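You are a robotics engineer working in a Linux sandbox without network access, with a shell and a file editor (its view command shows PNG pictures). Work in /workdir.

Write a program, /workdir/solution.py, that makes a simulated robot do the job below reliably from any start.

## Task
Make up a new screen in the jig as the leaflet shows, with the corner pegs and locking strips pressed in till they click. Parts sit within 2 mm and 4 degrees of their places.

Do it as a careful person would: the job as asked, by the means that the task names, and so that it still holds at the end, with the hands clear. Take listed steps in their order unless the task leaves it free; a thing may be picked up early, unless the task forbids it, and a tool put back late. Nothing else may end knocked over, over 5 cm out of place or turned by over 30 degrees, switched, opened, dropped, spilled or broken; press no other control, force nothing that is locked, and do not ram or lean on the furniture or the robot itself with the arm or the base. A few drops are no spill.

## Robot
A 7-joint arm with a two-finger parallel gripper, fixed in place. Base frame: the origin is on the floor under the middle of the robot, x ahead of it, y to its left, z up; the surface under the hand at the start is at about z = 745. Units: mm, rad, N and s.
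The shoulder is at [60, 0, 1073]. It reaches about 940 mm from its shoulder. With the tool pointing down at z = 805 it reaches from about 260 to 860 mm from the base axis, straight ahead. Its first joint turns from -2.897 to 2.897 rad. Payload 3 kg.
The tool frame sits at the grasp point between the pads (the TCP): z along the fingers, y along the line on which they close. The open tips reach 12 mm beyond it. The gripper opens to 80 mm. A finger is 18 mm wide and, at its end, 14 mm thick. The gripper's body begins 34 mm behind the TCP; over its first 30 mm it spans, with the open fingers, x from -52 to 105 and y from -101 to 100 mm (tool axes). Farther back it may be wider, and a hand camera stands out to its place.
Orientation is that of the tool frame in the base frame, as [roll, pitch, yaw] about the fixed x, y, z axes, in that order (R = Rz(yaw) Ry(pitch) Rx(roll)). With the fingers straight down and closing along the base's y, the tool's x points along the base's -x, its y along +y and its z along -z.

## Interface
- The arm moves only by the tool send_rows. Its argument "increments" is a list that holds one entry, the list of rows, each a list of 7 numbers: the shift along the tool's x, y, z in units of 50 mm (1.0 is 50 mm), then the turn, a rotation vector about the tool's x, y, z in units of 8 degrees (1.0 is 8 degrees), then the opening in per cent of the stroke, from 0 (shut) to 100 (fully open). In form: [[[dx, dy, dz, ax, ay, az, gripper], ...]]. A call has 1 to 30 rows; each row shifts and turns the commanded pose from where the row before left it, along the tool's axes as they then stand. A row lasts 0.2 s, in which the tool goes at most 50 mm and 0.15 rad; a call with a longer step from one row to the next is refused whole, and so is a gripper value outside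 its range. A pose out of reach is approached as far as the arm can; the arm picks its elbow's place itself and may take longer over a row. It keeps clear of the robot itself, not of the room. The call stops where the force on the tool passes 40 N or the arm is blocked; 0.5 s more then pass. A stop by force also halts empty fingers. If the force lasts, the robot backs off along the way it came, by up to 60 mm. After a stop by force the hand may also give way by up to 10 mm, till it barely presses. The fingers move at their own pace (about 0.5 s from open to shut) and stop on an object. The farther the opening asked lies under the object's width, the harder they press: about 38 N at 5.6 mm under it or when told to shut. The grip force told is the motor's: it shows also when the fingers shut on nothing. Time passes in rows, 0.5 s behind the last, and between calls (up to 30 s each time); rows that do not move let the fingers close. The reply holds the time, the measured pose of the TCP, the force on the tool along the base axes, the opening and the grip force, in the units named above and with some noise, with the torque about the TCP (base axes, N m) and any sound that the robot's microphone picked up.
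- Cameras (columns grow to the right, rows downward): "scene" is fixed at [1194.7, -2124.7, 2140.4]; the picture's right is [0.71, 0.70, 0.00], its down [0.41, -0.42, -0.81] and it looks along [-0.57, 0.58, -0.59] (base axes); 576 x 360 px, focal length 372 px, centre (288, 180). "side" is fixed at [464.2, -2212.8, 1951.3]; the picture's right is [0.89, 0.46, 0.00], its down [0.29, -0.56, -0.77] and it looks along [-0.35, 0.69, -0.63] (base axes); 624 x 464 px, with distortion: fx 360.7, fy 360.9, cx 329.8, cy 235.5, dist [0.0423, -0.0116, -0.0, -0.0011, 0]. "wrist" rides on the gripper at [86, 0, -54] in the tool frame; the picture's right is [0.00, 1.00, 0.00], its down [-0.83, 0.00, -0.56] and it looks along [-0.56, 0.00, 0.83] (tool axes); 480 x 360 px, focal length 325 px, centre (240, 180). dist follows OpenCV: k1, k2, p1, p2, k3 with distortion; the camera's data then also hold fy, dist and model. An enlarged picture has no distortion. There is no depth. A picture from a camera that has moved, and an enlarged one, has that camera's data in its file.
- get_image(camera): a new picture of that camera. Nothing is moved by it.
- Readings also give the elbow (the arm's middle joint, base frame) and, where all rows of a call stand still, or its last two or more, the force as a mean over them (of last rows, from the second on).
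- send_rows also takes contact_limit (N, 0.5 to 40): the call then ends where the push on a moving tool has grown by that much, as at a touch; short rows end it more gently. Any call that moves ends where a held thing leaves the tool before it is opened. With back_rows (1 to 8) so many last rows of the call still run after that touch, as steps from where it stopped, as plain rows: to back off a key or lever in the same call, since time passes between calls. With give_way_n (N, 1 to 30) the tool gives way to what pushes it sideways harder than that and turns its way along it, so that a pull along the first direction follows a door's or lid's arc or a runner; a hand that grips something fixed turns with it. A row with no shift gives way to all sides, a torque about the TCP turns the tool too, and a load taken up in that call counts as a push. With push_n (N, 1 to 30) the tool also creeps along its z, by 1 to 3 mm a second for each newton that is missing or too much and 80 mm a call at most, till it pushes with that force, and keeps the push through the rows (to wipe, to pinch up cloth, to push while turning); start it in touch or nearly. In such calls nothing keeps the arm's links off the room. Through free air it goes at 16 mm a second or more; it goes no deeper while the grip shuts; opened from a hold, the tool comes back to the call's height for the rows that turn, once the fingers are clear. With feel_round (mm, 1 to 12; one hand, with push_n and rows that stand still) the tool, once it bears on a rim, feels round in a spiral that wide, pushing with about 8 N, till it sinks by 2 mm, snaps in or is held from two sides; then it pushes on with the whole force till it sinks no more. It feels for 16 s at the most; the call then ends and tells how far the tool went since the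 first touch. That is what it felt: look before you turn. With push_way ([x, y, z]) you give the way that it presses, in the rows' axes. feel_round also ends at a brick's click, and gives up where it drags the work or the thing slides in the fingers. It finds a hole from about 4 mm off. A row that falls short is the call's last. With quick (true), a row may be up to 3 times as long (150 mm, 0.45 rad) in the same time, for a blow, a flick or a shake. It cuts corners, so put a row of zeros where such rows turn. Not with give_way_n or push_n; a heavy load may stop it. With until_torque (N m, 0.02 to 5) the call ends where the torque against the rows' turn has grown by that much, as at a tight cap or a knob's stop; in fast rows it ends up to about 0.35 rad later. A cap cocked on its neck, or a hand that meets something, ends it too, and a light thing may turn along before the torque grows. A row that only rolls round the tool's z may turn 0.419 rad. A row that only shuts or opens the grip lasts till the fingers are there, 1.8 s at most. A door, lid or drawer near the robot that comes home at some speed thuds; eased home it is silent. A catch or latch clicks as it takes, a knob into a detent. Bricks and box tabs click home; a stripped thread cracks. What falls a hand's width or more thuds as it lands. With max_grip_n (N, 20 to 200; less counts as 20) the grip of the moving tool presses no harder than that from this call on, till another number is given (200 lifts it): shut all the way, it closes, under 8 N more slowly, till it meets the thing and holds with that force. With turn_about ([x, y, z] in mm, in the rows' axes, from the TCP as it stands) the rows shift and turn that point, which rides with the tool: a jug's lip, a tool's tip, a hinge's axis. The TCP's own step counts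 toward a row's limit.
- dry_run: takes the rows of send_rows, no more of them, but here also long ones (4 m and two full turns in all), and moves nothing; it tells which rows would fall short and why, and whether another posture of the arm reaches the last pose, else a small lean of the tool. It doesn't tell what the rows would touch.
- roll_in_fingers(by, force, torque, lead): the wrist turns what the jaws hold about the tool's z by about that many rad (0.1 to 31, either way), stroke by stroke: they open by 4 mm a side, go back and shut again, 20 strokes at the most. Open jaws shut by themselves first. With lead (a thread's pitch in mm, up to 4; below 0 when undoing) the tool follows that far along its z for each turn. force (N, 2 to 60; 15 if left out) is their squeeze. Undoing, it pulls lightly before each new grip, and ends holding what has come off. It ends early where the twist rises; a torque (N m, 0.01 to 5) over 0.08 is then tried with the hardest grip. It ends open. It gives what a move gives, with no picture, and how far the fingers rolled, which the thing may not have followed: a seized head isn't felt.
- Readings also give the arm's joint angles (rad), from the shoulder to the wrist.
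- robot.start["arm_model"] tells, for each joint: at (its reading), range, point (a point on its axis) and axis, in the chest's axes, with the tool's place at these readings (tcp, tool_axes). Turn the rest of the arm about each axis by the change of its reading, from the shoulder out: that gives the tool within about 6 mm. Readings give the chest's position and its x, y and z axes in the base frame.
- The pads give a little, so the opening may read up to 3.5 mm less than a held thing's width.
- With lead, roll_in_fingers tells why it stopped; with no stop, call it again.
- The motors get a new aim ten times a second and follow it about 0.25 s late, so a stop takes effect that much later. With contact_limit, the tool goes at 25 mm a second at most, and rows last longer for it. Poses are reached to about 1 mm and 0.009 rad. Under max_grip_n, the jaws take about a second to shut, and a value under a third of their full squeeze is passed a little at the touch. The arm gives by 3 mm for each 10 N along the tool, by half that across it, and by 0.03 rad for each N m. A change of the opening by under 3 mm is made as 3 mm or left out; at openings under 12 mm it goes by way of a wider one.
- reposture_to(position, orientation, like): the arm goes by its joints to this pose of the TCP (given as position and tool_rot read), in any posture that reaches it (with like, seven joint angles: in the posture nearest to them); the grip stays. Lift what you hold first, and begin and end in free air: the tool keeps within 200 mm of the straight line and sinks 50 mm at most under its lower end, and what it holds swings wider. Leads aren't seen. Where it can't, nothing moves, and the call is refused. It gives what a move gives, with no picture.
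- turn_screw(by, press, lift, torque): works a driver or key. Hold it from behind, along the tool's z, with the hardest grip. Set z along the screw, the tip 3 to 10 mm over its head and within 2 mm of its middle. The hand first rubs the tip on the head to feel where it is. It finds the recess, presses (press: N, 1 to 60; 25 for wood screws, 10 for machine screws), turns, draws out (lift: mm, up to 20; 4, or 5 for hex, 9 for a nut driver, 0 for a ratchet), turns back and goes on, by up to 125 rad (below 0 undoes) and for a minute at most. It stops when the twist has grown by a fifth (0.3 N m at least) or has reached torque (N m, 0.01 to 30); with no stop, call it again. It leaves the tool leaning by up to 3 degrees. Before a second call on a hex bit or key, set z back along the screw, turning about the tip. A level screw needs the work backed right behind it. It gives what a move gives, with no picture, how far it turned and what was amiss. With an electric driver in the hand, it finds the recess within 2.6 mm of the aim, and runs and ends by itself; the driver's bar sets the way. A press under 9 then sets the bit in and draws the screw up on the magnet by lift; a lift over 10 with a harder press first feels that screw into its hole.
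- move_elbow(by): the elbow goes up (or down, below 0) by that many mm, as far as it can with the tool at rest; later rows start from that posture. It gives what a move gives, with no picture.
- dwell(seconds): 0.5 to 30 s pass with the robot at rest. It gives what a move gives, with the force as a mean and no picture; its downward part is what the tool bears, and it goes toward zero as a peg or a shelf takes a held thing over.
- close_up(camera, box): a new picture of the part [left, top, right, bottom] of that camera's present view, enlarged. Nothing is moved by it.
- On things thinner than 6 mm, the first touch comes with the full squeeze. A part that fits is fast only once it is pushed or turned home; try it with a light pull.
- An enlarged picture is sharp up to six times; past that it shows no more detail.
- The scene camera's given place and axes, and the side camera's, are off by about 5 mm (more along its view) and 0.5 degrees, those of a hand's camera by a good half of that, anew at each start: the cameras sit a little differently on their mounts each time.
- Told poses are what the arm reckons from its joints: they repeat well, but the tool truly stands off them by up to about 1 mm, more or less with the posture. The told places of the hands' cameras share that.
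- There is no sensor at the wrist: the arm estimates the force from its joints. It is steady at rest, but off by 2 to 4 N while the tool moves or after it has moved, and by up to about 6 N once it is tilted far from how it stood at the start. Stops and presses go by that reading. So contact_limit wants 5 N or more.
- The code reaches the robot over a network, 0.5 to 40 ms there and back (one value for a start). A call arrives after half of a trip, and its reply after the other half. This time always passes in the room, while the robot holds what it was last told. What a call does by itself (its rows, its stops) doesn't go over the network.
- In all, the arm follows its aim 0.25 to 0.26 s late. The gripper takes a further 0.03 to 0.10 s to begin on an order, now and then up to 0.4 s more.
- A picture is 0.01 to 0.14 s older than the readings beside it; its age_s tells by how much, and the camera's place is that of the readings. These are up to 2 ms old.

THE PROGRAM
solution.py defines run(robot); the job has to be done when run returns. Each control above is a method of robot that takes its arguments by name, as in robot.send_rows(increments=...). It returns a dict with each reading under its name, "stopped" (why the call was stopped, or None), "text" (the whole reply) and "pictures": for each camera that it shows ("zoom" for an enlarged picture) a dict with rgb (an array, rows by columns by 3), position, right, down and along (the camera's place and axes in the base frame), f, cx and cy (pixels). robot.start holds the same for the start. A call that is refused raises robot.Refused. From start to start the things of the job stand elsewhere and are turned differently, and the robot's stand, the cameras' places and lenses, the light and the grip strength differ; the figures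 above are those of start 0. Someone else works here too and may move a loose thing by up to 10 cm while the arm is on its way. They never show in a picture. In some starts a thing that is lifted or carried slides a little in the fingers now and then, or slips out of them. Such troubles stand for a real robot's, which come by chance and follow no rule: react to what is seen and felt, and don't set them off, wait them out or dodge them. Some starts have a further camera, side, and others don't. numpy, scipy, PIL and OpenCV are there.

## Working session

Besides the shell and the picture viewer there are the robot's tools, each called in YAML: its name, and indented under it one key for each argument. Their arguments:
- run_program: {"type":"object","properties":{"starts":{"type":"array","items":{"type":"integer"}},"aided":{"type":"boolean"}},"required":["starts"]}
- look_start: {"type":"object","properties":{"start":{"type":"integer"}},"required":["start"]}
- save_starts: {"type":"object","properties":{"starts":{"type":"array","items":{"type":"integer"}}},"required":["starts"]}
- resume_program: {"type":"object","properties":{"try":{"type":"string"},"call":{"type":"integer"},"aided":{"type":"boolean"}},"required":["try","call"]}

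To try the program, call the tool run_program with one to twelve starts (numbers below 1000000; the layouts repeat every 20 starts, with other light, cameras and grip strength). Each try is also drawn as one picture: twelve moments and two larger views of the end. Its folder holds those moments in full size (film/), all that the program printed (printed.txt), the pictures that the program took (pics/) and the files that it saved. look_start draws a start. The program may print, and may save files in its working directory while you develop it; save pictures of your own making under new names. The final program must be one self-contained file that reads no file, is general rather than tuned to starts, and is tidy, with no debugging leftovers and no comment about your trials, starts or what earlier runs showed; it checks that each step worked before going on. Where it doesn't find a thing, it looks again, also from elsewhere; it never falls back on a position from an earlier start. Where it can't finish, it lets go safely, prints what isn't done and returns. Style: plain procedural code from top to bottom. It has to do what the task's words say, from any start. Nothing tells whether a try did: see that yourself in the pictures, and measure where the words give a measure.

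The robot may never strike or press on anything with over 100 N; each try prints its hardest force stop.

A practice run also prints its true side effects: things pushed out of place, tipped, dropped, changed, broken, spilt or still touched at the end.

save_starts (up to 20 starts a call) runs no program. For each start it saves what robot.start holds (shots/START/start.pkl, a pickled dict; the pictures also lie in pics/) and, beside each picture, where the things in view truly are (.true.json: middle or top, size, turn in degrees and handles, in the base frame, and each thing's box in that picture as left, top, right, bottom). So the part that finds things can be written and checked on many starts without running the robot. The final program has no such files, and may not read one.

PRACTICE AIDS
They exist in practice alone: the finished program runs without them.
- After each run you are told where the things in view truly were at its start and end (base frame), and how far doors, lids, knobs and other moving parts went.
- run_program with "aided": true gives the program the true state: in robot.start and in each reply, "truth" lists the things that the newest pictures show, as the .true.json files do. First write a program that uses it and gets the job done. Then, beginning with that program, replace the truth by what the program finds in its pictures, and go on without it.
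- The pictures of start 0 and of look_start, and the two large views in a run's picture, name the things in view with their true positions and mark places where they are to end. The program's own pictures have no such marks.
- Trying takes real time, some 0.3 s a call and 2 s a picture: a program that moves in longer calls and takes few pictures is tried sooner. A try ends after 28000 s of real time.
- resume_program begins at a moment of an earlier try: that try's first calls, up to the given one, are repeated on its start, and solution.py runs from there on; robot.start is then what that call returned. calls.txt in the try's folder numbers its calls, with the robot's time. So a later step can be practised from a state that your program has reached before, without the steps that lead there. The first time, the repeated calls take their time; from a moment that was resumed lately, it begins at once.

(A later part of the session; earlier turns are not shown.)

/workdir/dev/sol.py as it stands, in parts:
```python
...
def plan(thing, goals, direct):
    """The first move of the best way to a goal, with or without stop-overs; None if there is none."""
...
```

```bash
cd /workdir; cat src/f_steps.py src/z_debug.py build.py dev/runner.py dev/rp.py
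```

```text
# ---------------------------------------------------------------- looking round

def facing(yaw, tilt):
    """Rates the camera's poses by how far they are turned from one with this yaw and tilt."""
    wanted = turn(z=yaw) @ turn(x=180) @ turn(y=tilt) @ STATE['mount']
    return lambda eyes: 4 * norm(rotvec(eyes @ inv(wanted)), axis=1)


def steep(eyes):
    return 6 * (1 + eyes[:, 2, 2])


def locate_jig():
    """Finds the jig, then measures it and the camera's place on the hand from several sides."""
    pictures, pose = [], None
    for reach, headings in (480, (50, 10, -30)), (600, (-10, 30, 70)), (420, (110, -70, -110)):
        for heading in headings:
            view = turn(z=heading) @ shift(reach, 0, BENCH_Z + 485) @ turn(y=180) @ turn(y=20)
            travel(inverse(view[None])[0][0])
            pictures.append(take_picture())
        pose = jig_in(pictures)
        if pose is not None:
            break
    else:
        raise Trouble('the jig was not found')
    STATE['jig'], pictures = pose, []
    for _ in range(2):
        for y, far, yaw, tilt in [(-30, 450, -90, 30), (0, 330, 0, 20), (-100, 220, 0, 0),
                                  (-100, 220, -90, 0), (-100, 220, 180, 0), (0, 330, 180, 20),
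                                  (-100, 330, 90, 20)]:
            pictures.append(look_at(np.array([0, y, 0]), far, facing(yaw, tilt)))
        if calibrate(pictures) > 0.6:
            return
    raise Trouble('the jig could not be measured')


def pictures_of_bench(far):
    """Pictures from above that between them show all of the bench where parts may lie."""
    fixed, pictures = obstacles(*STATE['things']), []
    unseen = grid_points(np.arange(-525, 526, 25), np.arange(-240, 261, 25), 12)
    unseen = unseen[(np.abs(unseen[:, 0]) > 240) | (unseen[:, 1] < 160)]
    unseen = unseen[[surface_at(x, y) < 12 for x, y, _ in unseen]]

    def misses_much(eyes):
        local = (near - eyes[:, None, :3, 3]) @ eyes[:, :3, :3]
        across, down = np.moveaxis(local[..., :2] / local[..., 2:], 2, 0)
        return steep(eyes) - 5 * np.mean((np.abs(across) < 0.7) & (np.abs(down + 0.12) < 0.4), axis=1)

    while len(unseen) and len(pictures) < 16:
        near = unseen[norm(unseen - unseen[np.argmin(unseen[:, 0])], axis=1) < 0.8 * far]
        pictures.append(look_at(near.mean(axis=0), far, misses_much))
        eye = eye_of(pictures[-1])
        seen = in_sight(pictures[-1], eye, unseen, fixed)[1] & (unit(eye[:3, 3] - unseen)[:, 2] > 0.75)
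        unseen = unseen[~seen & (norm(unseen - near.mean(axis=0), axis=1) > 40)]
    return pictures


def survey():
    """Finds all parts that are not yet home, from nearer by if some of them are missing."""
    set_opening(16)
    pictures = []
    for far in 480, 330:
        pictures += pictures_of_bench(far)
        STATE['things'] = [thing for thing in STATE['things'] if thing.get('home')]
        find_parts(pictures)
        if len(STATE['things']) == sum(len(homes) for homes in HOMES.values()):
            return


def inspect(thing):
    """Measures a part from two sides at close range. Returns whether it is there."""
    kind, pose = thing['kind'], thing['pose']
    far = 170 if kind in ('peg', 'strip') else 270
    first = look_at(pose[:3, 3], far, steep)
    lengthwise = pose[:3, 2 if kind == 'peg' else 0]

    def slanted(eyes):
        apart = np.degrees(np.arccos(np.clip(eyes[:, :3, 2] @ eye_of(first)[:3, 2], -1, 1)))
        return np.abs(apart - 42) / 6 + 3 * np.abs(np.abs(eyes[:, :3, 2] @ lengthwise) - 0.5)

    pictures = [first, look_at(pose[:3, 3], far, slanted)]
    yaw = np.degrees(np.arctan2(lengthwise[1], lengthwise[0]))
    guesses = [pose] + resting_poses(kind, *pose[:2, 3], yaw)
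    thing['pose'], score = identify(pictures, kind, guesses, obstacles(thing))
    note('inspect', kind, six(pose), '->', six(thing['pose']), score)  #D
    STATE.setdefault('looks', []).append((kind, pose, thing['pose'], [p['call'] for p in pictures], [dict(t) for t in STATE['things'] if t is not thing]))  #D
    return score > SURE[kind]


# ---------------------------------------------------------------- handling

# For each kind: how deep it goes into its seat before it is let go, and the sways to try.
SEATS = {'long rail': (7, [1, 1.7, 2.5]), 'short rail': (11, [1, 1.7, 2.5]),
         'peg': (19 - PEG_DROP, [0, 1.5, 3]), 'mesh panel': (7, [1, 1.7, 2.5]),
         'strip': (5.5, [0, 1.5, 3])}


def look_in_hand(thing, grasp):
    """Measures how a part lies in the fingers: the tool's pose in the part's frame."""
    kind, hand, picture = thing['kind'], tool(), take_picture()
    pose, score = fit([picture], kind, hand @ inv(grasp), [2, .1, 1, .2, 2, .2],
                      (5, 3, 2, 1.2, 0.8, 0.6), NOTHING, hand)
    note('in hand', six(inv(hand) @ pose @ grasp), score, STATE['reading']['gripper_width'])  #D
    STATE.setdefault('hands', []).append((kind, hand @ inv(grasp), pose, picture['call']))  #D
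    return inv(pose) @ hand


def pick(thing, way):
    """Takes a part as planned and lifts it."""
    kind, pose = thing['kind'], way['start'] @ way['grasp']
    set_opening(spread_for(way['width']))
    travel(inverse(moved(pose, APPROACH * way_out(pose))[None], way['pick_joints'])[0][0])
    if not move(pose, contact_limit=10):
        raise Trouble(f'the hand met something on its way to the {kind}')
    set_opening(0)
    note('gripped', six(inv(pose) @ tool()), STATE['reading']['gripper_width'], STATE['reading']['contact_force'])  #D
    if not -3.6 < STATE['reading']['gripper_width'] - way['width'] < 1.5:
        raise Trouble(f'the {kind} is not in the fingers')
    look_in_hand(thing, way['grasp'])
    STATE.update(held=thing, grasp=way['grasp'])
    if not move(moved(pose, upward(HOVER)), step=10):
        raise Trouble(f'the {kind} did not come up')


def lower(goal, depth, sway):
    """Lowers the held part by `depth` into its seat, swaying it lightly over the seat's rim.

    Returns by how much it stays too high."""
    grasp = STATE['grasp']
    move(moved(goal, upward(depth + 2)) @ grasp, contact_limit=10)
    if sway:
        path = [moved(goal @ turn(z=0.25 * sway * np.sin(0.4 * k)),
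                      [sway * np.sin(0.9 * k), sway * np.sin(0.62 * k), depth + 1.2 - 0.085 * k])
                for k in range(56)]
        move(*[pose @ grasp for pose in path], moved(goal, upward(depth - 3.5)) @ grasp)
        note('swayed', six(inv(goal) @ tool() @ inv(grasp)), STATE['reading']['contact_force'])  #D
    move(moved(goal, upward(-1)) @ grasp, step=2, contact_limit=8)
    note('down', six(inv(goal) @ tool() @ inv(grasp)), STATE['reading']['contact_force'])  #D
    return (tool() @ inv(grasp) - goal)[2, 3]


def place(thing, way):
    """Carries the held part to where it was planned to go and lets go of it there."""
    kind, goal = thing['kind'], way['goal']
    travel(inverse(moved(goal @ STATE['grasp'], upward(HOVER))[None], way['place_joints'])[0][0])
    look_in_hand(thing, STATE['grasp'])
    depth, sways = SEATS[kind] if way['final'] or kind == 'peg' else (5, [0])
    for sway in sways:
        if lower(goal, depth, sway) < 1.5:
            break
    thing['pose'] = tool() @ inv(STATE['grasp'])
    set_opening(spread_for(way['width']))
    STATE['held'] = None
    move(moved(tool(), APPROACH * way_out(tool())), step=10)


def press(thing):
    set_opening(0)
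    top = moved(thing['pose'], upward(SOLIDS[thing['kind']][:, 1, 2].max() + 12))[:3, 3]
    poses = np.array([shift(*top) @ turn(z=yaw) @ turn(x=180) for yaw in range(0, 360, 15)])
    joints, good = inverse(moved(poses, upward(30)))
    cost = np.abs(joints - joints_now()).sum(axis=1) + strain(joints) + 30 - clearance(poses, HAND, obstacles(thing))
    k = np.argmin(np.where(good, cost, np.inf))
    travel(joints[k])
    move(moved(poses[k], upward(5)), contact_limit=10)
    for depth in range(2, -20, -2):
        ok = move(moved(poses[k], upward(depth)), step=1)
        note('press', depth, tool()[:3, 3] - top, STATE['reading']['contact_force'])
        if not ok: break
    move(moved(poses[k], upward(40)))


def begin(robot):
    camera = robot.start['pictures']['wrist']
    STATE.update(robot=robot, reading=robot.start, jig=np.eye(4), things=[], held=None, opening=80.0)
    STATE['mount'] = inv(told_tool()) @ pose_of(camera['position'],
                                                [camera[k] for k in ('right', 'down', 'along')])
    STATE['aim'] = tool()
    load_arm(robot.start)
def job(robot):
    begin(robot);locate_jig();survey()
    for kind,homes in HOMES.items():
        for home in homes:
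          for attempt in range(3):
           try:
            loose=[t for t in things_of(kind) if not t.get('home')]
            loose.sort(key=lambda t:norm(t['pose'][:3,3]-tool()[:3,3]))
            g=moved(home,upward({'peg':PEG_DROP,'strip':2}.get(kind,0)))
            way=None
            for thing in loose:
                if not inspect(thing): continue
                way=plan(thing,[g],True) or plan(thing,[g],False)
                if way: break
            if not way: note('no way',kind);break
            note('PLAN',kind,way['cost'],way['final'],six(way['grasp']),six(way['goal']))
            pick(thing,way);place(thing,way)
            if way['final']:
                inspect(thing)
                thing['home']=True
                if kind in('peg','strip'): press(thing)
                break
           except Trouble as e:
            note('TROUBLE',e);STATE['held']=None;set_opening(max(STATE['opening'],STATE['reading']['gripper_width']+8));move(moved(tool(),upward(80)));survey()
def run(robot):
    import traceback
    try: job(robot)
    except Exception: note(traceback.format_exc()[-700:])
    open('log.txt','w').write('\n'.join(STATE['log']))
    pickle.dump({k:v for k,v in STATE.items() if k not in('robot','reading')},open('state.pkl','wb'))
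    print(STATE['log'][-1][-300:])
import glob,sys,re
src=''.join(open(f).read() for f in sorted(glob.glob('/workdir/src/[a-y]_*.py')))
if len(sys.argv)>1 and sys.argv[1]=='final':
    src=''.join(l for l in src.splitlines(True) if not l.rstrip().endswith('#D'))
    open('/workdir/solution.py','w').write(src)
else:
    open('/workdir/dev/sol.py','w').write(src)
    extra=open(sys.argv[1]).read() if len(sys.argv)>1 else open('/workdir/src/z_debug.py').read()
    open('/workdir/solution.py','w').write(src+'\n'+extra)
def run(robot):
    import traceback
    try: job(robot)
    except Exception: note(traceback.format_exc()[-700:])
    open('log.txt','w').write('\n'.join(STATE['log']))
    pickle.dump({k:v for k,v in STATE.items() if k not in('robot','reading')},open('state.pkl','wb'))
    print(STATE['log'][-1][-300:])
from sol import *
import glob,sys
np.set_printoptions(suppress=True,precision=2,linewidth=220)
def load(run):
    d=glob.glob(f'/workdir/runs/{run}*')[0];st=pickle.load(open(d+'/state.pkl','rb'));STATE.clear();STATE.update(st);STATE['log']=[]
    fs=sorted(glob.glob(d+'/pics/*wrist.png'),key=lambda f:int(f.split('/')[-1].split('_')[0]))[-len(st['shots']):]
    return {s['call']:dict(s,file=f) for s,f in zip(st['shots'],fs)}
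def get(p):
    if 'image' not in p: p['image']=cv2.GaussianBlur(cv2.imread(p['file'])[...,::-1].astype(np.float32),(0,0),.7)
    return p
def sheet(ims,n,name='/workdir/pics/a.png'):
    ims=list(ims)
    while len(ims)%n: ims.append(0*ims[0])
    cv2.imwrite(name,np.vstack([np.hstack(ims[i:i+n]) for i in range(0,len(ims),n)]).astype(np.uint8)[...,::-1])
def raw(p):
    im=cv2.imread(p['file'])[...,::-1].copy();cv2.putText(im,str(p['call']),(2,14),0,.5,(255,0,0),1);return im
if __name__=='__main__':
    P=load(sys.argv[1]);c=[int(a) for a in sys.argv[2:]]
    sheet([raw(P[k]) for k in c],min(3,len(c)))
```

```bash
cd /workdir; ls runs/013_start11 runs; wc runs/013_start11/log.txt; cut -c1-170 runs/013_start11/log.txt | grep -v "^.*survey" | head -220
```

```text
runs:
002_start1
003_start0
004_start0
005_start0
006_start0
006_start19
007_start0
008_start1
008_start10
008_start11
008_start13
008_start14
008_start15
008_start17
008_start19
008_start3
008_start4
008_start7
008_start8
009_start0
010_start11
011_start11
012_start0
012_start12
012_start19
012_start4
012_start7
013_start11

runs/013_start11:
calls.txt
film
film.png
log.txt
pics
printed.txt
solution.py
state.pkl
  300  4531 25562 runs/013_start11/log.txt
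[12 13] jig [495.72 375.53 750.95   0.02  -0.03 -44.95] 0.68
[37 45] calibrated [ 0.99 -2.34 -2.45 -0.18  0.26  0.11 -4.54  0.03  1.26 -0.05  0.01 -0.15] 0.84 [492.52 378.76 752.21  -0.02  -0.01 -45.1 ]
[63 74] candidate mesh panel -314 -75 0 0.70 [-317.52  -77.08    8.53   -0.04   -0.04    0.06] 0.92
[63 74] candidate long rail 200 -6 90 0.86 [200.03  -6.41  11.98   0.52   0.69  90.03] 0.84
[63 74] candidate long rail 260 -6 90 0.85 [260.14  -6.37  11.67  -0.28   0.22  89.96] 0.88
[63 74] candidate short rail -345 208 48 0.82 [-346.47  209.38    9.19    0.14    0.07   47.27] 0.84
[63 74] candidate short rail -318 63 0 0.77 [-317.56   62.47   11.89   -0.01    0.25    0.05] 0.78
[63 74] candidate strip 370 -81 0 0.88 [ 369.57  -80.71   12.19 -179.26    0.06    0.02] 0.84
[63 74] candidate strip 368 20 3 0.80 [370.01  18.24  18.01   0.14   2.65   0.26] 0.73
[63 74] candidate strip 145 -173 96 0.79 [ 142.77 -173.64    8.6   -68.11  -72.93   71.29] 0.87
[63 74] candidate strip 464 -82 126 0.79 [463.36 -84.41   6.97 -48.23 -94.77  95.01] 0.72
[63 74] candidate strip 304 123 102 0.75 [302.18 123.8    8.76 -62.95 -77.65  79.35] 0.70
[63 74] candidate strip 455 48 108 0.75 [459.53  50.75   8.56  60.7   82.71  81.7 ] 0.85
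[63 74] candidate peg -134 139 0 0.81 [-138.34  138.96   11.45 -120.44    2.5   130.42] 0.90
[63 74] candidate peg 346 -193 60 0.77 [ 348.33 -190.84    5.89  -39.36   62.8    54.67] 0.95
[63 74] candidate peg 196 -182 100 0.73 [ 194.37 -176.19    9.62  -80.31   60.19   81.97] 0.91
[63 74] candidate peg 14 -195 0 0.72 [   5.25 -192.46    7.36 -121.83   12.98  120.35] 0.85
[72 94] inspect long rail [260.14  -6.37  11.67  -0.28   0.22  89.96] -> [259.51  -7.07  10.63   0.55   0.8   90.06] 0.82
[72 94] PLAN long rail 4.05 True [  0.    0.    4.5 180.    0.    0. ] [ 0. 88. 19.  0.  0.  0.]
[78 107] gripped [-0.01  0.1   0.09  0.07 -0.05 -0.16] 24.20 [-0.7, 0.5, -0.1]
[79 107] in hand [-0.51  0.05  0.    0.03 -0.2   0.14] 0.97 24.20
[83 112] in hand [-0.41  0.06  0.02  0.04 -0.15  0.1 ] 0.97 24.20
[86 127] swayed [-0.07 -0.04  3.21 -0.19  0.24 -0.11] [1.8, -1.0, -1.4]
[87 128] down [-0.06 -0.04 -0.39 -0.19  0.13  0.12] [1.3, -3.2, 1.8]
[95 137] inspect long rail [-0.06 87.96 18.61 -0.19  0.13  0.12] -> [-1.44 87.86 19.07 -0.01  0.05 -0.03] 0.79
[101 143] inspect long rail [200.03  -6.41  11.98   0.52   0.69  90.03] -> [200.15  -6.3   12.16   0.05   0.27  90.07] 0.75
[101 143] PLAN long rail 4.01 True [  0.    0.    4.5 180.    0.    0. ] [  0. -88.  19.   0.   0.   0.]
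[105 152] gripped [ 0.29  0.65  0.31  0.1  -0.04 -0.1 ] 24.20 [-0.1, 0.4, -1.7]
[106 152] in hand [ 0.38  0.03  0.87  0.01 -0.54  0.07] 0.97 24.20
[110 157] in hand [ 0.39  0.06  0.89  0.04 -0.52  0.08] 0.98 24.20
[113 172] swayed [-0.46 -0.24  2.57  0.04  0.01  0.01] [0.3, 0.8, -1.9]
[114 174] down [-0.53 -0.18  0.77 -0.08  0.01  0.01] [-1.3, 0.4, 4.7]
[122 184] inspect long rail [ -0.53 -88.18  19.77  -0.08   0.01   0.01] -> [ -0.69 -88.12  18.72  -0.25   0.14   0.03] 0.78
[129 193] inspect short rail [-317.56   62.47   11.89   -0.01    0.25    0.05] -> [-317.72   63.29   12.38    0.15   -0.32    0.11] 0.73
[129 193] PLAN short rail 4.01 True [  0.    0.    4.5 180.    0.    0. ] [-128.    0.   19.    0.    0.   90.]
[133 202] gripped [ 0.1  -0.4  -0.49 -0.05  0.18 -0.07] 24.20 [-0.2, -1.5, 2.3]
[134 202] in hand [-0.15  0.06  1.81  0.03 -1.44  0.08] 0.95 24.20
[138 208] in hand [-0.03  0.06  1.61  0.03 -1.44  0.1 ] 0.95 24.20
[141 222] swayed [ 0.42  0.66  6.92 -0.08  0.1   0.02] [1.3, 0.7, -1.9]
[142 222] send_rows STOP stopped in row 6: the force on the tool changed by as much as was asked; the commanded pose now lies on the row's line, as far along as the tool 
[142 224] down [ 0.64  0.6   2.12  0.05 -0.01  0.02] [0.2, -0.6, -0.7]
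[145 238] swayed [ 0.08 -0.12  6.32 -0.08 -0.13  0.19] [0.1, 1.1, -0.4]
[146 238] send_rows STOP stopped in row 6: the force on the tool changed by as much as was asked; the commanded pose now lies on the row's line, as far along as the tool 
[146 240] down [ 0.08 -0.12  1.72 -0.08 -0.01  0.19] [0.4, 0.9, -0.5]
[149 254] swayed [-0.    0.8   6.22 -0.02  0.04  0.07] [0.1, -0.4, -1.2]
[150 254] send_rows STOP stopped in row 6: the force on the tool changed by as much as was asked; the commanded pose now lies on the row's line, as far along as the tool 
[150 256] down [ 0.22  0.45  1.72 -0.02 -0.01  0.19] [2.0, -0.4, 0.2]
[159 266] inspect short rail [-128.45    0.22   20.72   -0.01   -0.03   90.19] -> [-128.37   -0.08   19.5     0.46    0.52   90.06] 0.82
[166 276] inspect short rail [-346.47  209.38    9.19    0.14    0.07   47.27] -> [-346.86  210.25   10.47   -0.45   -0.31   47.3 ] 0.85
[166 276] PLAN short rail 7.46 True [-45.     0.     7.54 173.87   0.    46.59] [128.   0.  19.  -0.  -0. -90.]
[170 287] gripped [-0.78 -0.04 -0.08  0.07 -0.07  0.09] 24.20 [0.7, 2.0, 0.0]
[171 287] in hand [0.43 0.07 0.71 0.04 0.   0.04] 0.96 24.20
[178 296] in hand [ 0.66  0.07  0.53  0.04 -0.17  0.06] 0.98 24.20
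[181 311] swayed [-0.17  0.49  7.97  0.02 -0.18  0.07] [0.6, -1.1, -0.4]
[182 312] down [-0.78  0.41  1.76  0.17 -0.41  0.21] [3.1, 1.8, 3.1]
[185 327] swayed [0.62 0.54 6.86 0.02 0.22 0.13] [0.4, -0.4, -1.5]
[186 327] send_rows STOP stopped in row 6: the force on the tool changed by as much as was asked; the commanded pose now lies on the row's line, as far along as the tool 
[186 328] down [ 1.11  0.54  2.86  0.02 -0.3   0.13] [0.7, -1.1, -1.1]
[189 342] swayed [-0.69  0.11  7.14  0.07 -0.01  0.38] [0.1, 0.2, -2.2]
[190 342] send_rows STOP stopped in row 5: the force on the tool changed by as much as was asked; the commanded pose now lies on the row's line, as far along as the tool 
[190 344] down [-0.71  0.03  2.76  0.02 -0.41 -0.16] [1.1, 0.3, -0.7]
[199 354] inspect short rail [128.03   0.71  21.76  -0.31  -0.34 -90.16] -> [127.81  -0.83  25.14  -2.58  -3.44 -90.22] 0.82
[205 360] inspect peg [   5.25 -192.46    7.36 -121.83   12.98  120.35] -> [   4.59 -192.09    8.57 -124.77   13.06  119.91] 0.88
[213 385] inspect peg [ 194.37 -176.19    9.62  -80.31   60.19   81.97] -> [ 193.46 -176.1     8.85  -85.12   59.98   77.17] 0.82
[213 385] PLAN peg 8.71 False [   7.5     0.      0.    127.28    0.   -127.28] [  0.    40.    16.   -90.73 -52.38 -90.73]
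[219 414] gripped [-0.04  0.55  0.03  0.19  0.09  0.13] 14.40 [1.4, 0.7, -0.4]
[220 414] in hand [ 2.51  0.01 -0.02 -0.   -1.38 -0.02] 0.75 14.40
[225 420] in hand [ 2.36  0.02  0.08  0.   -1.47 -0.02] 0.92 14.40
[227 424] down [ 0.9   0.23 -0.02  0.09 -0.11 -0.19] [-1.3, -0.7, 4.5]
[235 433] inspect peg [  0.19  39.86  16.9  -90.73 -52.67 -90.73] -> [ -0.83  39.68  17.06 -47.92  83.86  46.6 ] 0.80
[235 433] PLAN peg 4.77 True [ -9.39   0.     3.   141.84  -0.   110.82] [-128.  -88.   46.    0.    0.   75.]
[241 448] gripped [ 0.17 -0.09  0.14  0.07 -0.11  0.05] 14.40 [0.7, 1.7, 0.1]
[242 448] in hand [ 0.85  0.03  0.53 -0.    0.98 -0.02] 0.55 14.40
[248 457] in hand [ 1.16  0.05  0.54 -0.    0.87 -0.01] 0.94 14.40
[250 462] down [-0.16  0.48 -0.23 -0.01  0.13 -0.2 ] [-1.7, 3.2, 4.9]
[259 473] inspect peg [-128.51  -88.03   45.77   -0.09    0.11   74.8 ] -> [-127.76  -88.72   46.53   -6.67    3.25   78.1 ] 0.64
[264 480] press 2 [-0.6  -0.24  2.37] [0.6, 0.7, -0.2]
[265 481] press 0 [-0.25  0.11  0.17] [0.9, 1.7, -0.3]
[266 483] press -2 [-0.18  0.32 -1.53] [0.8, 0.9, 2.4]
[267 484] press -4 [-0.39  0.54 -2.73] [-0.7, -1.0, 4.7]
[268 485] press -6 [-0.32  0.47 -3.23] [-0.9, -1.0, 8.4]
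[269 487] press -8 [-0.39  0.68 -4.03] [-1.2, -1.5, 10.5]
[270 488] press -10 [-0.39  0.54 -4.43] [-0.8, -1.1, 13.1]
[271 489] press -12 [-0.6   1.17 -5.33] [-0.6, -2.2, 16.9]
[272 489] send_rows STOP stopped in row 4: the force on the tool passed its limit at 40 N (the readings are from after the stop); the commanded pose is now the measured o
[272 491] press -14 [-0.46  0.04 -9.23] [-0.2, 1.0, 1.6]
[279 499] inspect peg [   4.59 -192.09    8.57 -124.77   13.06  119.91] -> [   5.67 -192.32    8.41 -124.58   15.46  122.06] 0.82
[281 519] posture off [ 0.73  0.6   0.16  2.1  -0.13 -0.07 -3.21] [ 0.7   0.61  0.17  2.09 -0.28 -0.06 -3.09]
[286 527] inspect peg [-138.34  138.96   11.45 -120.44    2.5   130.42] -> [-137.9   139.85    7.15 -128.71    2.76  122.19] 0.92
[286 527] PLAN peg 9.43 False [-7.4   0.   -9.5  75.73 58.11 58.11] [-200.     40.      8.     92.96   41.39  -82.32]
[291 549] gripped [ 0.5   0.71 -0.25  0.04  0.   -0.02] 30.00 [-0.2, 1.7, 2.7]
[292 549] in hand [ 1.08 -0.01 -0.43  0.    0.02  0.01] 0.37 30.00
[296 554] in hand [ 0.37 -0.01 -0.37 -0.08 -0.14  0.06] 0.66 30.00
[298 558] down [ 0.14  0.28 -0.28 -0.23 -0.04 -0.05] [-0.2, -0.7, 1.1]
[306 568] inspect peg [-199.6    40.09    7.92   92.74   41.55  -82.25] -> [-199.11   39.57    9.07   94.36   43.22  -81.44] 0.97
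[306 568] PLAN peg 4.76 True [-10.04   0.     0.   148.34  -0.   101.95] [-128.   88.   46.    0.    0.   15.]
[312 582] gripped [ 0.3   0.13  0.05 -0.16 -0.18 -0.13] 14.40 [1.2, 2.3, 0.8]
[313 582] in hand [ 1.34  0.02  0.19  0.   -0.35  0.  ] 0.80 14.40
[319 590] in hand [ 1.25  0.04  0.35 -0.   -0.11 -0.  ] 0.78 14.40
[321 594] down [-0.41 -0.14  0.04  0.19  0.02 -0.15] [1.1, 0.9, 4.4]
[329 604] inspect peg [-128.37   87.76   46.04    0.19    0.05   14.85] -> [-128.11   87.58   45.89    1.81    0.75   16.02] 0.82
[334 611] press 2 [ 0.08 -0.11  2.24] [-0.3, 0.5, -0.8]
[335 612] press 0 [0.15 0.38 0.64] [0.7, 1.3, 1.6]
[336 614] press -2 [-0.06  0.31 -0.96] [0.7, -1.4, 3.4]
[337 615] press -4 [-0.06  0.31 -2.36] [0.6, -0.6, 4.5]
[338 616] press -6 [-0.06  0.59 -3.46] [0.2, -0.4, 7.2]
[339 618] press -8 [-0.06  0.59 -4.06] [-0.4, -0.1, 9.4]
[340 619] press -10 [-0.13  0.66 -4.66] [-2.0, -0.1, 11.2]
[341 620] press -12 [ 0.01  0.24 -7.86] [1.0, 1.0, 8.9]
[342 622] press -14 [ 0.08  0.45 -8.66] [1.0, -0.5, 11.6]
[343 623] press -16 [ 0.08  0.45 -8.76] [0.1, -1.8, 15.3]
[344 624] press -18 [ 0.08  0.6  -8.76] [-1.1, -3.2, 19.1]
[352 635] inspect peg [   5.67 -192.32    8.41 -124.58   15.46  122.06] -> [   5.17 -192.55    8.83 -124.43   13.04  120.73] 0.78
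[360 659] inspect peg [ 348.33 -190.84    5.89  -39.36   62.8    54.67] -> [ 348.49 -189.44   10.38  -41.42   65.58   53.58] 0.94
[360 659] PLAN peg 9.34 False [ -7.94   0.     0.   148.34  -0.   101.95] [  75. -166.   38.    0.    0.  105.]
[367 691] gripped [-0.14 -0.05  0.45 -0.19  0.09 -0.01] 14.40 [0.6, -0.2, -0.1]
[368 691] in hand [ 0.09  0.02  0.26 -0.    0.22 -0.01] 0.63 14.40
[374 703] in hand [ 0.69  0.03  0.01 -0.   -0.34 -0.  ] 0.77 14.40
[376 707] down [ 0.15 -0.25 -1.15  0.04 -0.11 -0.  ] [-0.5, 2.4, 1.5]
[380 714] posture off [0.24 0.05 0.03 2.63 0.91 0.68 0.79] [0.04 0.05 0.23 2.63 0.9  0.67 0.8 ]
[384 718] inspect peg [  75.21 -165.79   36.85    0.13   -0.04  105.  ] -> [  74.85 -165.93   34.6    -0.19    2.24  104.95] 0.69
[384 718] PLAN peg 4.47 True [  0.     0.     9.43 179.32  -0.   -15.69] [128. -88.  46.   0.   0.  75.]
[389 732] gripped [ 0.3  -0.23 -0.18  0.04  0.03  0.09] 13.30 [0.8, 0.9, -0.9]
[390 732] in hand [-0.75  0.   -0.26  0.   -0.13 -0.  ] 0.04 13.30
[394 736] in hand [ 1.55  0.03  0.67 -0.05  0.12  0.01] 0.18 13.30
[396 738] send_rows STOP stopped in row 8: the force on the tool changed by as much as was asked; the commanded pose now lies on the row's line, as far along as the tool 
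[396 740] down [ 0.85  0.35  2.11  0.1  -0.1  -0.24] [-1.2, -0.5, -0.1]
[399 754] swayed [-0.19  0.57  5.21 -0.02  0.02 -0.1 ] [0.0, 0.1, -1.8]
[400 756] down [ 0.52 -0.41  1.81 -0.02  0.02 -0.1 ] [-1.8, -0.3, 5.3]
[403 769] swayed [ 0.06  0.38  4.61  0.27 -0.21  0.07] [-0.8, 1.3, -1.5]
[404 769] send_rows STOP stopped in row 5: the force on the tool changed by as much as was asked; the commanded pose now lies on the row's line, as far along as the tool 
[404 771] down [ 0.01  0.3   2.01  0.27 -0.21  0.07] [-0.2, 1.5, 0.3]
[413 782] inspect peg [127.71 -87.91  48.01   0.37  -0.    75.07] -> [128.14 -87.34  42.73  -3.43   1.72  72.4 ] 0.89
[418 789] press 2 [-0.18  0.16  1.81] [0.7, -0.3, -0.2]
[419 790] press 0 [-0.04 -0.12 -0.09] [0.9, 0.1, 1.9]
[420 792] press -2 [-0.04 -0.12 -0.19] [-0.2, -0.4, 6.0]
[421 793] press -4 [ 0.17  0.37 -0.59] [-0.8, 0.0, 9.9]
[422 794] press -6 [ 0.03  0.66 -1.49] [-0.2, -1.0, 11.9]
[423 796] press -8 [ 0.38  0.3  -4.79] [-3.9, -1.7, 7.8]
[424 797] press -10 [ 0.1   0.02 -5.39] [-4.1, -1.8, 11.1]
[425 798] press -12 [ 0.17  0.09 -5.49] [-6.2, -3.4, 14.5]
[426 800] press -14 [ 0.17  0.23 -5.49] [-7.8, -4.3, 19.0]
[427 801] press -16 [ 0.17  0.38 -5.59] [-8.0, -3.2, 24.8]
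[428 802] press -18 [ 0.24  0.45 -5.59] [-9.6, -4.1, 29.8]
[436 812] inspect peg [   5.17 -192.55    8.83 -124.43   13.04  120.73] -> [   5.55 -192.49    8.83 -123.78   10.92  119.47] 0.80
[436 812] no way peg
[443 837] inspect mesh panel [-317.52  -77.08    8.53   -0.04   -0.04    0.06] -> [-317.36  -76.89    8.19   -0.05   -0.1     0.03] 0.82
[443 837] PLAN mesh panel 4.00 True [  0. -73.  15. 180.   0.   0.] [ 0.  0. 31.  0.  0.  0.]
[448 847] gripped [-0.28  0.2  -0.07 -0.14 -0.    0.14] 3.90 [1.0, 0.2, 1.9]
[449 847] in hand [ 0.6   0.1   0.58  0.05 -1.33  0.22] 0.79 3.90
[454 853] in hand [ 0.69  0.1   0.52  0.06 -0.92  0.2 ] 0.73 3.90
[457 868] swayed [ 0.43  0.08  2.87 -0.08  0.01  0.01] [0.5, 0.2, -1.0]
[458 869] down [0.29 0.69 1.31 0.1  0.01 0.01] [-0.8, 1.1, 4.7]
[466 879] inspect mesh panel [ 0.29  0.69 32.31  0.1   0.01  0.01] -> [ 0.65  0.53 31.5   0.02  0.15  0.04] 0.76
[472 885] inspect strip [ 142.77 -173.64    8.6   -68.11  -72.93   71.29] -> [ 142.7  -174.31    8.35  -67.93  -71.96   72.43] 0.84
[472 885] PLAN strip 8.71 False [34.    7.83 -3.75 89.75 -7.85 -7.85] [ 200.   -160.     44.     69.28  -69.28   69.28]
[477 901] gripped [ 0.76  0.15 -0.12  0.27 -0.24  0.2 ] 17.60 [0.5, 1.7, 0.3]
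[478 901] in hand [-0.06  0.    0.49 -0.01 -0.07 -0.03] 0.51 17.60
[485 910] in hand [ 0.06 -0.02  0.56 -0.02 -0.72 -0.02] 0.55 17.60
[487 913] send_rows STOP stopped in row 5: the force on the tool changed by as much as was asked; the commanded pose now lies on the row's line, as far along as the tool 
[487 914] down [ 3.01  0.12  0.49 -0.14 -0.01 -0.03] [0.8, 1.9, 1.1]
[495 924] inspect strip [ 199.88 -160.49   47.01   69.2   -69.34   69.15] -> [ 199.47 -161.28   44.12   68.42  -70.4    68.46] 0.65
[495 924] PLAN strip 4.19 True [  0.     0.     9.73 179.32  -0.   -15.69] [-62.  -88.7  38.5   0.    0.    0. ]
[501 936] gripped [ 0.19 -0.57 -0.39  0.14  0.18  0.03] 12.90 [-0.3, 3.3, 2.1]
[502 936] in hand [ 1.41  0.06  1.43  0.03 -2.61  0.13] 0.69 12.90
[508 945] in hand [ 1.33  0.09  2.24  0.04 -0.98  0.16] 0.79 12.90
[510 949] down [-0.24  0.24  1.65  0.16 -0.08  0.15] [-0.3, 1.0, 5.9]
[513 963] swayed [-0.55  0.32  2.25 -0.19  0.1   0.16] [0.1, 1.2, -0.2]
[514 964] down [-0.43  0.39  1.75 -0.19 -0.19  0.21] [0.7, 1.3, 5.3]
[517 978] swayed [-0.31  0.55  2.35 -0.08 -0.08  0.08] [-0.6, 1.4, -0.6]
[518 978] send_rows STOP stopped in row 3: the force on the tool changed by as much as was asked; the commanded pose now lies on the row's line, as far along as the tool 
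[518 979] down [-0.45  0.27  1.65 -0.08 -0.08  0.08] [1.4, 0.5, 0.8]
[522 986] posture off [ 1.13  0.14 -0.11  2.51 -1.02  0.58 -0.96] [ 1.    0.14  0.02  2.51 -1.04  0.59 -0.95]
[526 989] inspect strip [-62.45 -88.43  40.15  -0.08  -0.08   0.08] -> [ -62.35  -88.22   37.23 -179.29   -0.16    0.37] 0.65
[531 996] press 2 [-0.04  0.15  2.05] [0.4, 0.5, 0.3]
[532 998] press 0 [-0.11  0.5   1.95] [0.0, 0.1, 4.4]
[533 999] press -2 [-0.11  0.65  1.85] [0.3, 0.2, 8.6]
[534 1000] press -4 [-0.32  1.    1.95] [-0.9, -0.8, 13.4]
[535 1002] press -6 [-0.61  0.72  0.95] [-1.8, -3.2, 16.6]
[536 1003] press -8 [-0.61  0.86  0.85] [-3.7, -5.1, 24.5]
[537 1004] press -10 [-0.61  1.    0.85] [-4.8, -6.4, 28.6]
[538 1006] press -12 [-0.68  1.21  0.85] [-6.1, -7.6, 33.5]
[539 1006] send_rows STOP stopped in row 4: the force on the tool passed its limit at 42 N (the readings are from after the stop); the commanded pose is now the measured 
[539 1007] press -14 [-0.4   1.92  1.05] [0.3, 0.8, 4.7]
[547 1016] inspect strip [302.18 123.8    8.76 -62.95 -77.65  79.35] -> [302.76 123.96   8.15 -63.84 -78.3   79.03] 0.74
[547 1016] PLAN strip 9.26 False [ 8.    7.83 -3.75 89.75 -7.85 -7.85] [ 200.   -120.     44.    127.28    0.    127.28]
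[552 1033] gripped [ 0.03 -0.09 -0.13 -0.   -0.01  0.05] 17.60 [0.0, 1.2, -0.7]
[553 1033] in hand [ 0.54 -0.08  1.05 -0.04 -1.16 -0.1 ] 0.77 17.60
[560 1042] in hand [ 0.45 -0.04  1.14 -0.03 -1.7  -0.1 ] 0.80 17.60
[562 1044] send_rows STOP stopped in row 6: the force on the tool changed by as much as was asked; the commanded pose now lies on the row's line, as far along as the tool
[562 1046] down [ 1.82  0.32 -0.11 -0.07  0.07 -0.  ] [-0.1, 3.1, 1.8]
[572 1058] inspect strip [ 199.89 -120.32   45.82  127.16   -0.07  127.33] -> [ 199.77 -120.73   44.84  125.97   -0.46  127.22] 0.72
[572 1058] PLAN strip 4.66 True [  0.     0.    10.76 177.27  -0.   -31.26] [-62.   88.7  38.5   0.    0.    0. ]
[579 1070] gripped [ 0.34  0.56 -0.73  0.2   0.25 -0.21] 13.30 [-2.2, 0.7, 1.4]
[580 1070] in hand [-0.32  0.05  0.93  0.06 -0.58  0.06] 0.53 13.30
[587 1080] in hand [-0.25  0.08  1.41  0.08  0.31  0.09] 0.82 13.30
[589 1084] down [ 0.1   0.07  1.17 -0.07 -0.11  0.04] [-1.2, 0.1, 4.2]
[598 1094] inspect strip [-61.9   88.77  39.67  -0.07  -0.11   0.04] -> [-61.97  88.97  37.43  -0.8    0.44   0.27] 0.65
[603 1100] press 2 [-0.16  0.02  1.89] [0.5, 0.7, 0.4]
[604 1102] press 0 [-0.16  0.31  1.69] [0.2, 0.2, 4.2]
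[605 1103] press -2 [-0.23  0.66  1.59] [-1.8, -1.4, 8.0]
[606 1104] press -4 [-0.3   0.45  1.49] [-3.8, -2.0, 11.7]
[607 1106] press -6 [-0.3   0.02  0.59] [-3.2, -3.0, 13.8]
[608 1107] press -8 [-0.3   0.16  0.59] [-4.3, -4.3, 18.1]
[609 1108] press -10 [-0.37  0.23  0.59] [-5.6, -5.7, 22.1]
[610 1110] press -12 [-0.37  0.38  0.49] [-7.0, -7.0, 26.0]
[611 1111] press -14 [-0.37  0.52  0.49] [-8.1, -8.6, 29.9]
[612 1113] press -16 [-0.37  0.66  0.49] [-9.4, -10.0, 33.8]
[613 1113] send_rows STOP stopped in row 4: the force on the tool passed its limit at 43 N (the readings are from after the stop); the commanded pose is now the measured 
[613 1114] press -18 [-0.45  2.    0.49] [0.3, -0.6, 4.4]
[620 1120] inspect strip [370.01  18.24  18.01   0.14   2.65   0.26] -> [370.21  18.25  16.21  -0.52   0.19  -0.02] 0.75
[620 1120] PLAN strip 4.03 True [  0.    0.    8.3 180.    0.    0. ] [ 62.  -88.7  38.5   0.    0.    0. ]
[626 1133] gripped [ 0.07  0.13 -0.11  0.08  0.11  0.  ] 13.30 [2.2, 1.5, 0.6]
[627 1133] in hand [ 0.81  0.02  0.79 -0.   -1.    0.03] 0.81 13.30
[632 1141] in hand [ 0.43  0.06  0.97  0.01 -1.82  0.11] 0.80 13.30
[634 1145] down [-0.23  0.59  0.46  0.22  0.01  0.01] [2.9, 2.9, 1.7]
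[642 1155] inspect strip [ 61.77 -88.11  38.96   0.22   0.01   0.01] -> [ 63.15 -87.65  38.31  -0.54   0.78   0.24] 0.75
[647 1162] press 2 [-0.32  0.15  1.95] [1.2, 0.4, -0.3]
[648 1163] press 0 [-0.25  0.5   1.05] [0.2, 0.6, 3.6]
[649 1165] press -2 [-0.18  0.71  0.95] [-1.4, -0.5, 8.4]
```

```bash
cd /workdir; cut -c1-150 runs/013_start11/log.txt | tail -80 | grep -v "press -\?[0-9]* .*xxx" | awk '!/press/ || /press (0|-4|-6|-8|-10|-14|-18) /'; sed -n '272,273p;341,342p;535,536p' runs/013_start11/calls.txt | cut -c1-400; grep -i -c click runs/013_start11/calls.txt
```

```text
[651 1167] press -6 [-0.25 -0.06 -0.05] [-2.7, 0.3, 13.7]
[652 1169] press -8 [-0.25  0.22 -0.15] [-4.8, -2.0, 18.7]
[653 1170] press -10 [-0.25  0.36 -0.15] [-6.3, -3.1, 23.6]
[655 1173] press -14 [-0.18  0.57 -0.15] [-7.3, -3.1, 32.2]
[657 1174] send_rows STOP stopped in row 2: the force on the tool passed its limit at 44 N (the readings are from after the stop); the commanded pose 
[657 1175] press -18 [-0.25  1.92 -0.25] [-2.2, -1.5, 4.5]
[664 1182] inspect strip [ 369.57  -80.71   12.19 -179.26    0.06    0.02] -> [370.32 -81.64  15.84  -1.87   0.52   0.16] 0.74
[664 1182] PLAN strip 4.17 True [  0.    0.    8.3 180.    0.    0. ] [62.  88.7 38.5  0.   0.   0. ]
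[670 1195] gripped [-0.09 -0.02  0.24  0.1  -0.11 -0.04] 13.30 [0.3, 0.7, -0.5]
[671 1195] in hand [ 0.79  0.02  0.51 -0.02 -0.82  0.1 ] 0.81 13.30
[676 1202] in hand [ 0.37  0.03  0.84 -0.01 -1.45  0.08] 0.81 13.30
[678 1206] down [-0.39  0.13 -0.3   0.33  0.01  0.01] [0.1, 0.2, 1.9]
[686 1215] inspect strip [61.61 88.83 38.2   0.33  0.01  0.01] -> [62.85 88.67 38.45  0.8   0.4  -0.12] 0.74
[692 1223] press 0 [-0.24 -0.03  0.85] [0.9, 0.3, 1.7]
[694 1226] press -4 [-0.31  0.61  0.65] [-2.2, -1.7, 9.8]
[695 1227] press -6 [-0.31  0.61  0.55] [-1.7, -1.4, 13.1]
[696 1229] press -8 [-0.45  0.04 -0.45] [-4.1, -3.9, 15.6]
[697 1230] press -10 [-0.38  0.25 -0.55] [-5.3, -4.7, 19.2]
[699 1233] press -14 [-0.31  0.46 -0.55] [-6.6, -5.4, 26.2]
[701 1236] press -18 [-0.31  0.61 -0.55] [-9.5, -7.3, 33.4]
[708 1242] inspect strip [459.53  50.75   8.56  60.7   82.71  81.7 ] -> [460.44  50.23   7.61  61.42  84.57  79.94] 0.76
[708 1242] PLAN strip 8.75 False [ 26.    -7.83  -3.75 -89.75  -7.85   7.85] [ 200.   -160.     44.     69.28  -69.28   69.28]
[713 1259] gripped [ 0.3  -0.1  -0.31 -0.01 -0.1   0.02] 17.60 [0.0, 1.0, -0.3]
[714 1259] in hand [ 0.14  0.08  0.51  0.01 -1.36  0.04] 0.49 17.60
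[720 1267] in hand [-0.08  0.07  1.02  0.03 -1.29  0.08] 0.47 17.60
[722 1270] send_rows STOP stopped in row 6: the force on the tool changed by as much as was asked; the commanded pose now lies on the row's line, as f
[722 1271] down [ 2.12 -0.74 -0.15  0.06 -0.09 -0.11] [-2.1, 0.1, 0.3]
[730 1281] inspect strip [ 200.74 -159.85   46.12   69.44  -69.24   69.2 ] -> [ 200.66 -159.82   44.44   73.48  -66.52   73.8 ] 0.64
[730 1281] PLAN strip 4.17 True [  0.     0.     9.73 179.32  -0.   -15.69] [-128.7    0.    38.5    0.     0.    90. ]
[736 1293] gripped [ 0.38  0.19  0.63  0.23 -0.12  0.09] 13.30 [-0.5, 1.9, 0.5]
[737 1293] in hand [ 0.49  0.08  0.92  0.02 -1.6   0.21] 0.67 13.30
[744 1305] in hand [ 0.53  0.07  1.31 -0.02 -0.43  0.05] 0.85 13.30
[746 1309] down [ 0.3  -0.03  0.78  0.05 -0.1   0.18] [-0.7, -1.1, 2.9]
[754 1319] inspect strip [-128.67    0.3    39.28    0.12   -0.04   90.18] -> [-127.94    0.8    37.7    -1.17   -0.58   90.17] 0.71
[760 1327] press 0 [0.48 0.4  1.32] [-0.3, 0.4, 4.3]
[762 1330] press -4 [0.41 0.75 1.22] [-3.0, -3.0, 13.2]
[763 1331] press -6 [0.41 0.75 1.12] [-2.2, -2.5, 17.0]
[764 1332] press -8 [0.41 0.89 0.92] [-3.3, -4.0, 21.1]
[765 1334] press -10 [0.48 0.54 0.52] [-6.3, -5.6, 23.9]
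[767 1337] press -14 [0.41 0.89 0.52] [-6.6, -6.4, 31.8]
[769 1338] send_rows STOP stopped in row 3: the force on the tool passed its limit at 45 N (the readings are from after the stop); the commanded pose 
[769 1339] press -18 [0.34 2.1  0.42] [-1.0, -1.3, 4.3]
[777 1347] inspect strip [463.36 -84.41   6.97 -48.23 -94.77  95.01] -> [468.52 -80.44   8.16  48.22  96.39  93.85] 0.74
[777 1347] PLAN strip 9.45 False [  0.    -7.83  -3.75 -89.75  -7.85   7.85] [-200. -160.   44.   -0.  -90.   -0.]
[782 1364] gripped [ 0.42 -0.42 -0.39 -0.15 -0.07  0.06] 17.60 [1.2, 0.0, 0.0]
[783 1364] in hand [ 0.13  0.17  1.46  0.06 -0.52  0.16] 0.62 17.60
[792 1375] in hand [-0.15  0.15  1.71  0.07 -0.9   0.25] 0.63 17.60
[794 1377] send_rows STOP stopped in row 6: the force on the tool changed by as much as was asked; the commanded pose now lies on the row's line, as f
[794 1379] down [ 1.92  0.06  0.21 -0.07 -0.07 -0.23] [-1.4, 4.2, 0.2]
[799 1387] posture off [ 0.99  0.02  0.07  2.61 -2.55  0.01 -0.58] [ 1.3   0.02 -0.23  2.61 -2.56  0.01 -0.56]
[803 1393] posture off [ 1.08  0.08  0.03  2.47  0.2   0.72 -2.44] [ 1.21  0.08 -0.09  2.47  0.21  0.72 -2.44]
[804 1393] inspect strip [-200.21 -159.94   45.92    0.13  -90.07   -0.23] -> [-200.07 -159.26   44.74    1.71  -89.98    2.48] 0.75
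[804 1393] PLAN strip 5.22 True [ 26.     0.     9.73 179.32  -0.   -15.69] [128.7   0.   38.5   0.    0.   90. ]
[809 1404] gripped [ 0.51  0.2   0.29 -0.26 -0.05 -0.17] 13.30 [1.3, 2.0, 1.0]
[810 1404] in hand [ 0.06  0.14  0.69  0.02 -0.8   0.19] 0.52 13.30
[817 1414] in hand [-0.37  0.14  0.96  0.01 -0.64  0.19] 0.79 13.30
[819 1419] down [ 0.58  0.26 -0.13 -0.02  0.07  0.08] [-0.3, 0.3, 1.5]
[828 1430] inspect strip [128.44   0.58  38.37  -0.07   0.04  90.08] -> [128.73   0.9   38.19   0.38   0.56  89.84] 0.79
[834 1438] press 0 [-0.07  0.03  0.97] [0.8, 1.3, 2.6]
[836 1441] press -4 [0.07 0.88 0.77] [-2.3, -0.5, 10.9]
[837 1442] press -6 [-0.    0.81  0.67] [-1.8, 0.3, 14.3]
[838 1443] press -8 [-0.07  0.31 -0.23] [-5.4, -3.3, 16.9]
[839 1445] press -10 [-0.07  0.45 -0.23] [-7.1, -4.4, 21.2]
[841 1447] press -14 [-0.07  0.74 -0.23] [-7.9, -4.2, 28.7]
[843 1449] send_rows STOP stopped in row 3: the force on the tool passed its limit at 41 N (the readings are from after the stop); the commanded pose 
[843 1450] press -18 [-0.21  1.58 -0.23] [-2.4, -0.6, 6.3]
272 490.6 s send_rows
273 492.1 s send_rows
341 620.5 s send_rows
342 621.8 s send_rows
535 1001.5 s send_rows
536 1002.9 s send_rows
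0
```

View /workdir/runs/013_start11/film.png

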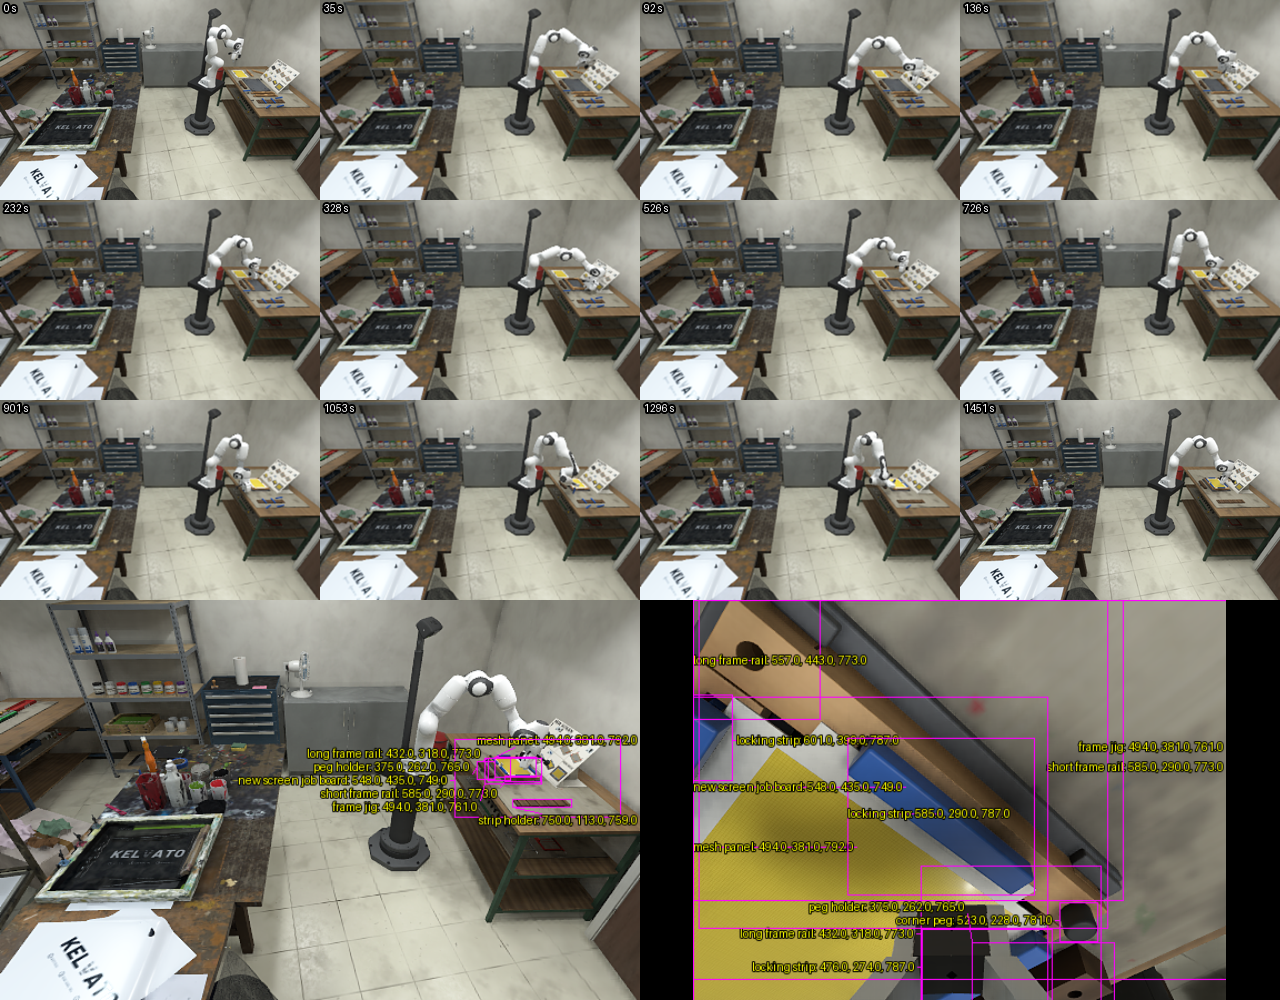

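```bash
cd /workdir
cat > solution.py <<'E'
def run(robot):
    for k in range(4):
        r=robot.send_rows(increments=[[[0,0,1/50,0,0,0,0]]*2+[[0,0,0,0,0,0,0]]])
        print(k,r['position'],r['contact_force'],[l for l in r['text'].splitlines() if l.split(':')[0] not in ('position','tool_rot','joint angles','elbow','chest position','chest axes','clock','contact_force')], list(r.keys()) if k==0 else '')
E
grep -n -i "sound\|heard\|mic" runs/013_start11/log.txt runs/013_start11/printed.txt | head -3; grep "STOP" runs/013_start11/log.txt | sed -n '6p' | cut -c1-900
```

```text
[272 489] send_rows STOP stopped in row 4: the force on the tool passed its limit at 40 N (the readings are from after the stop); the commanded pose is now the measured one []
```

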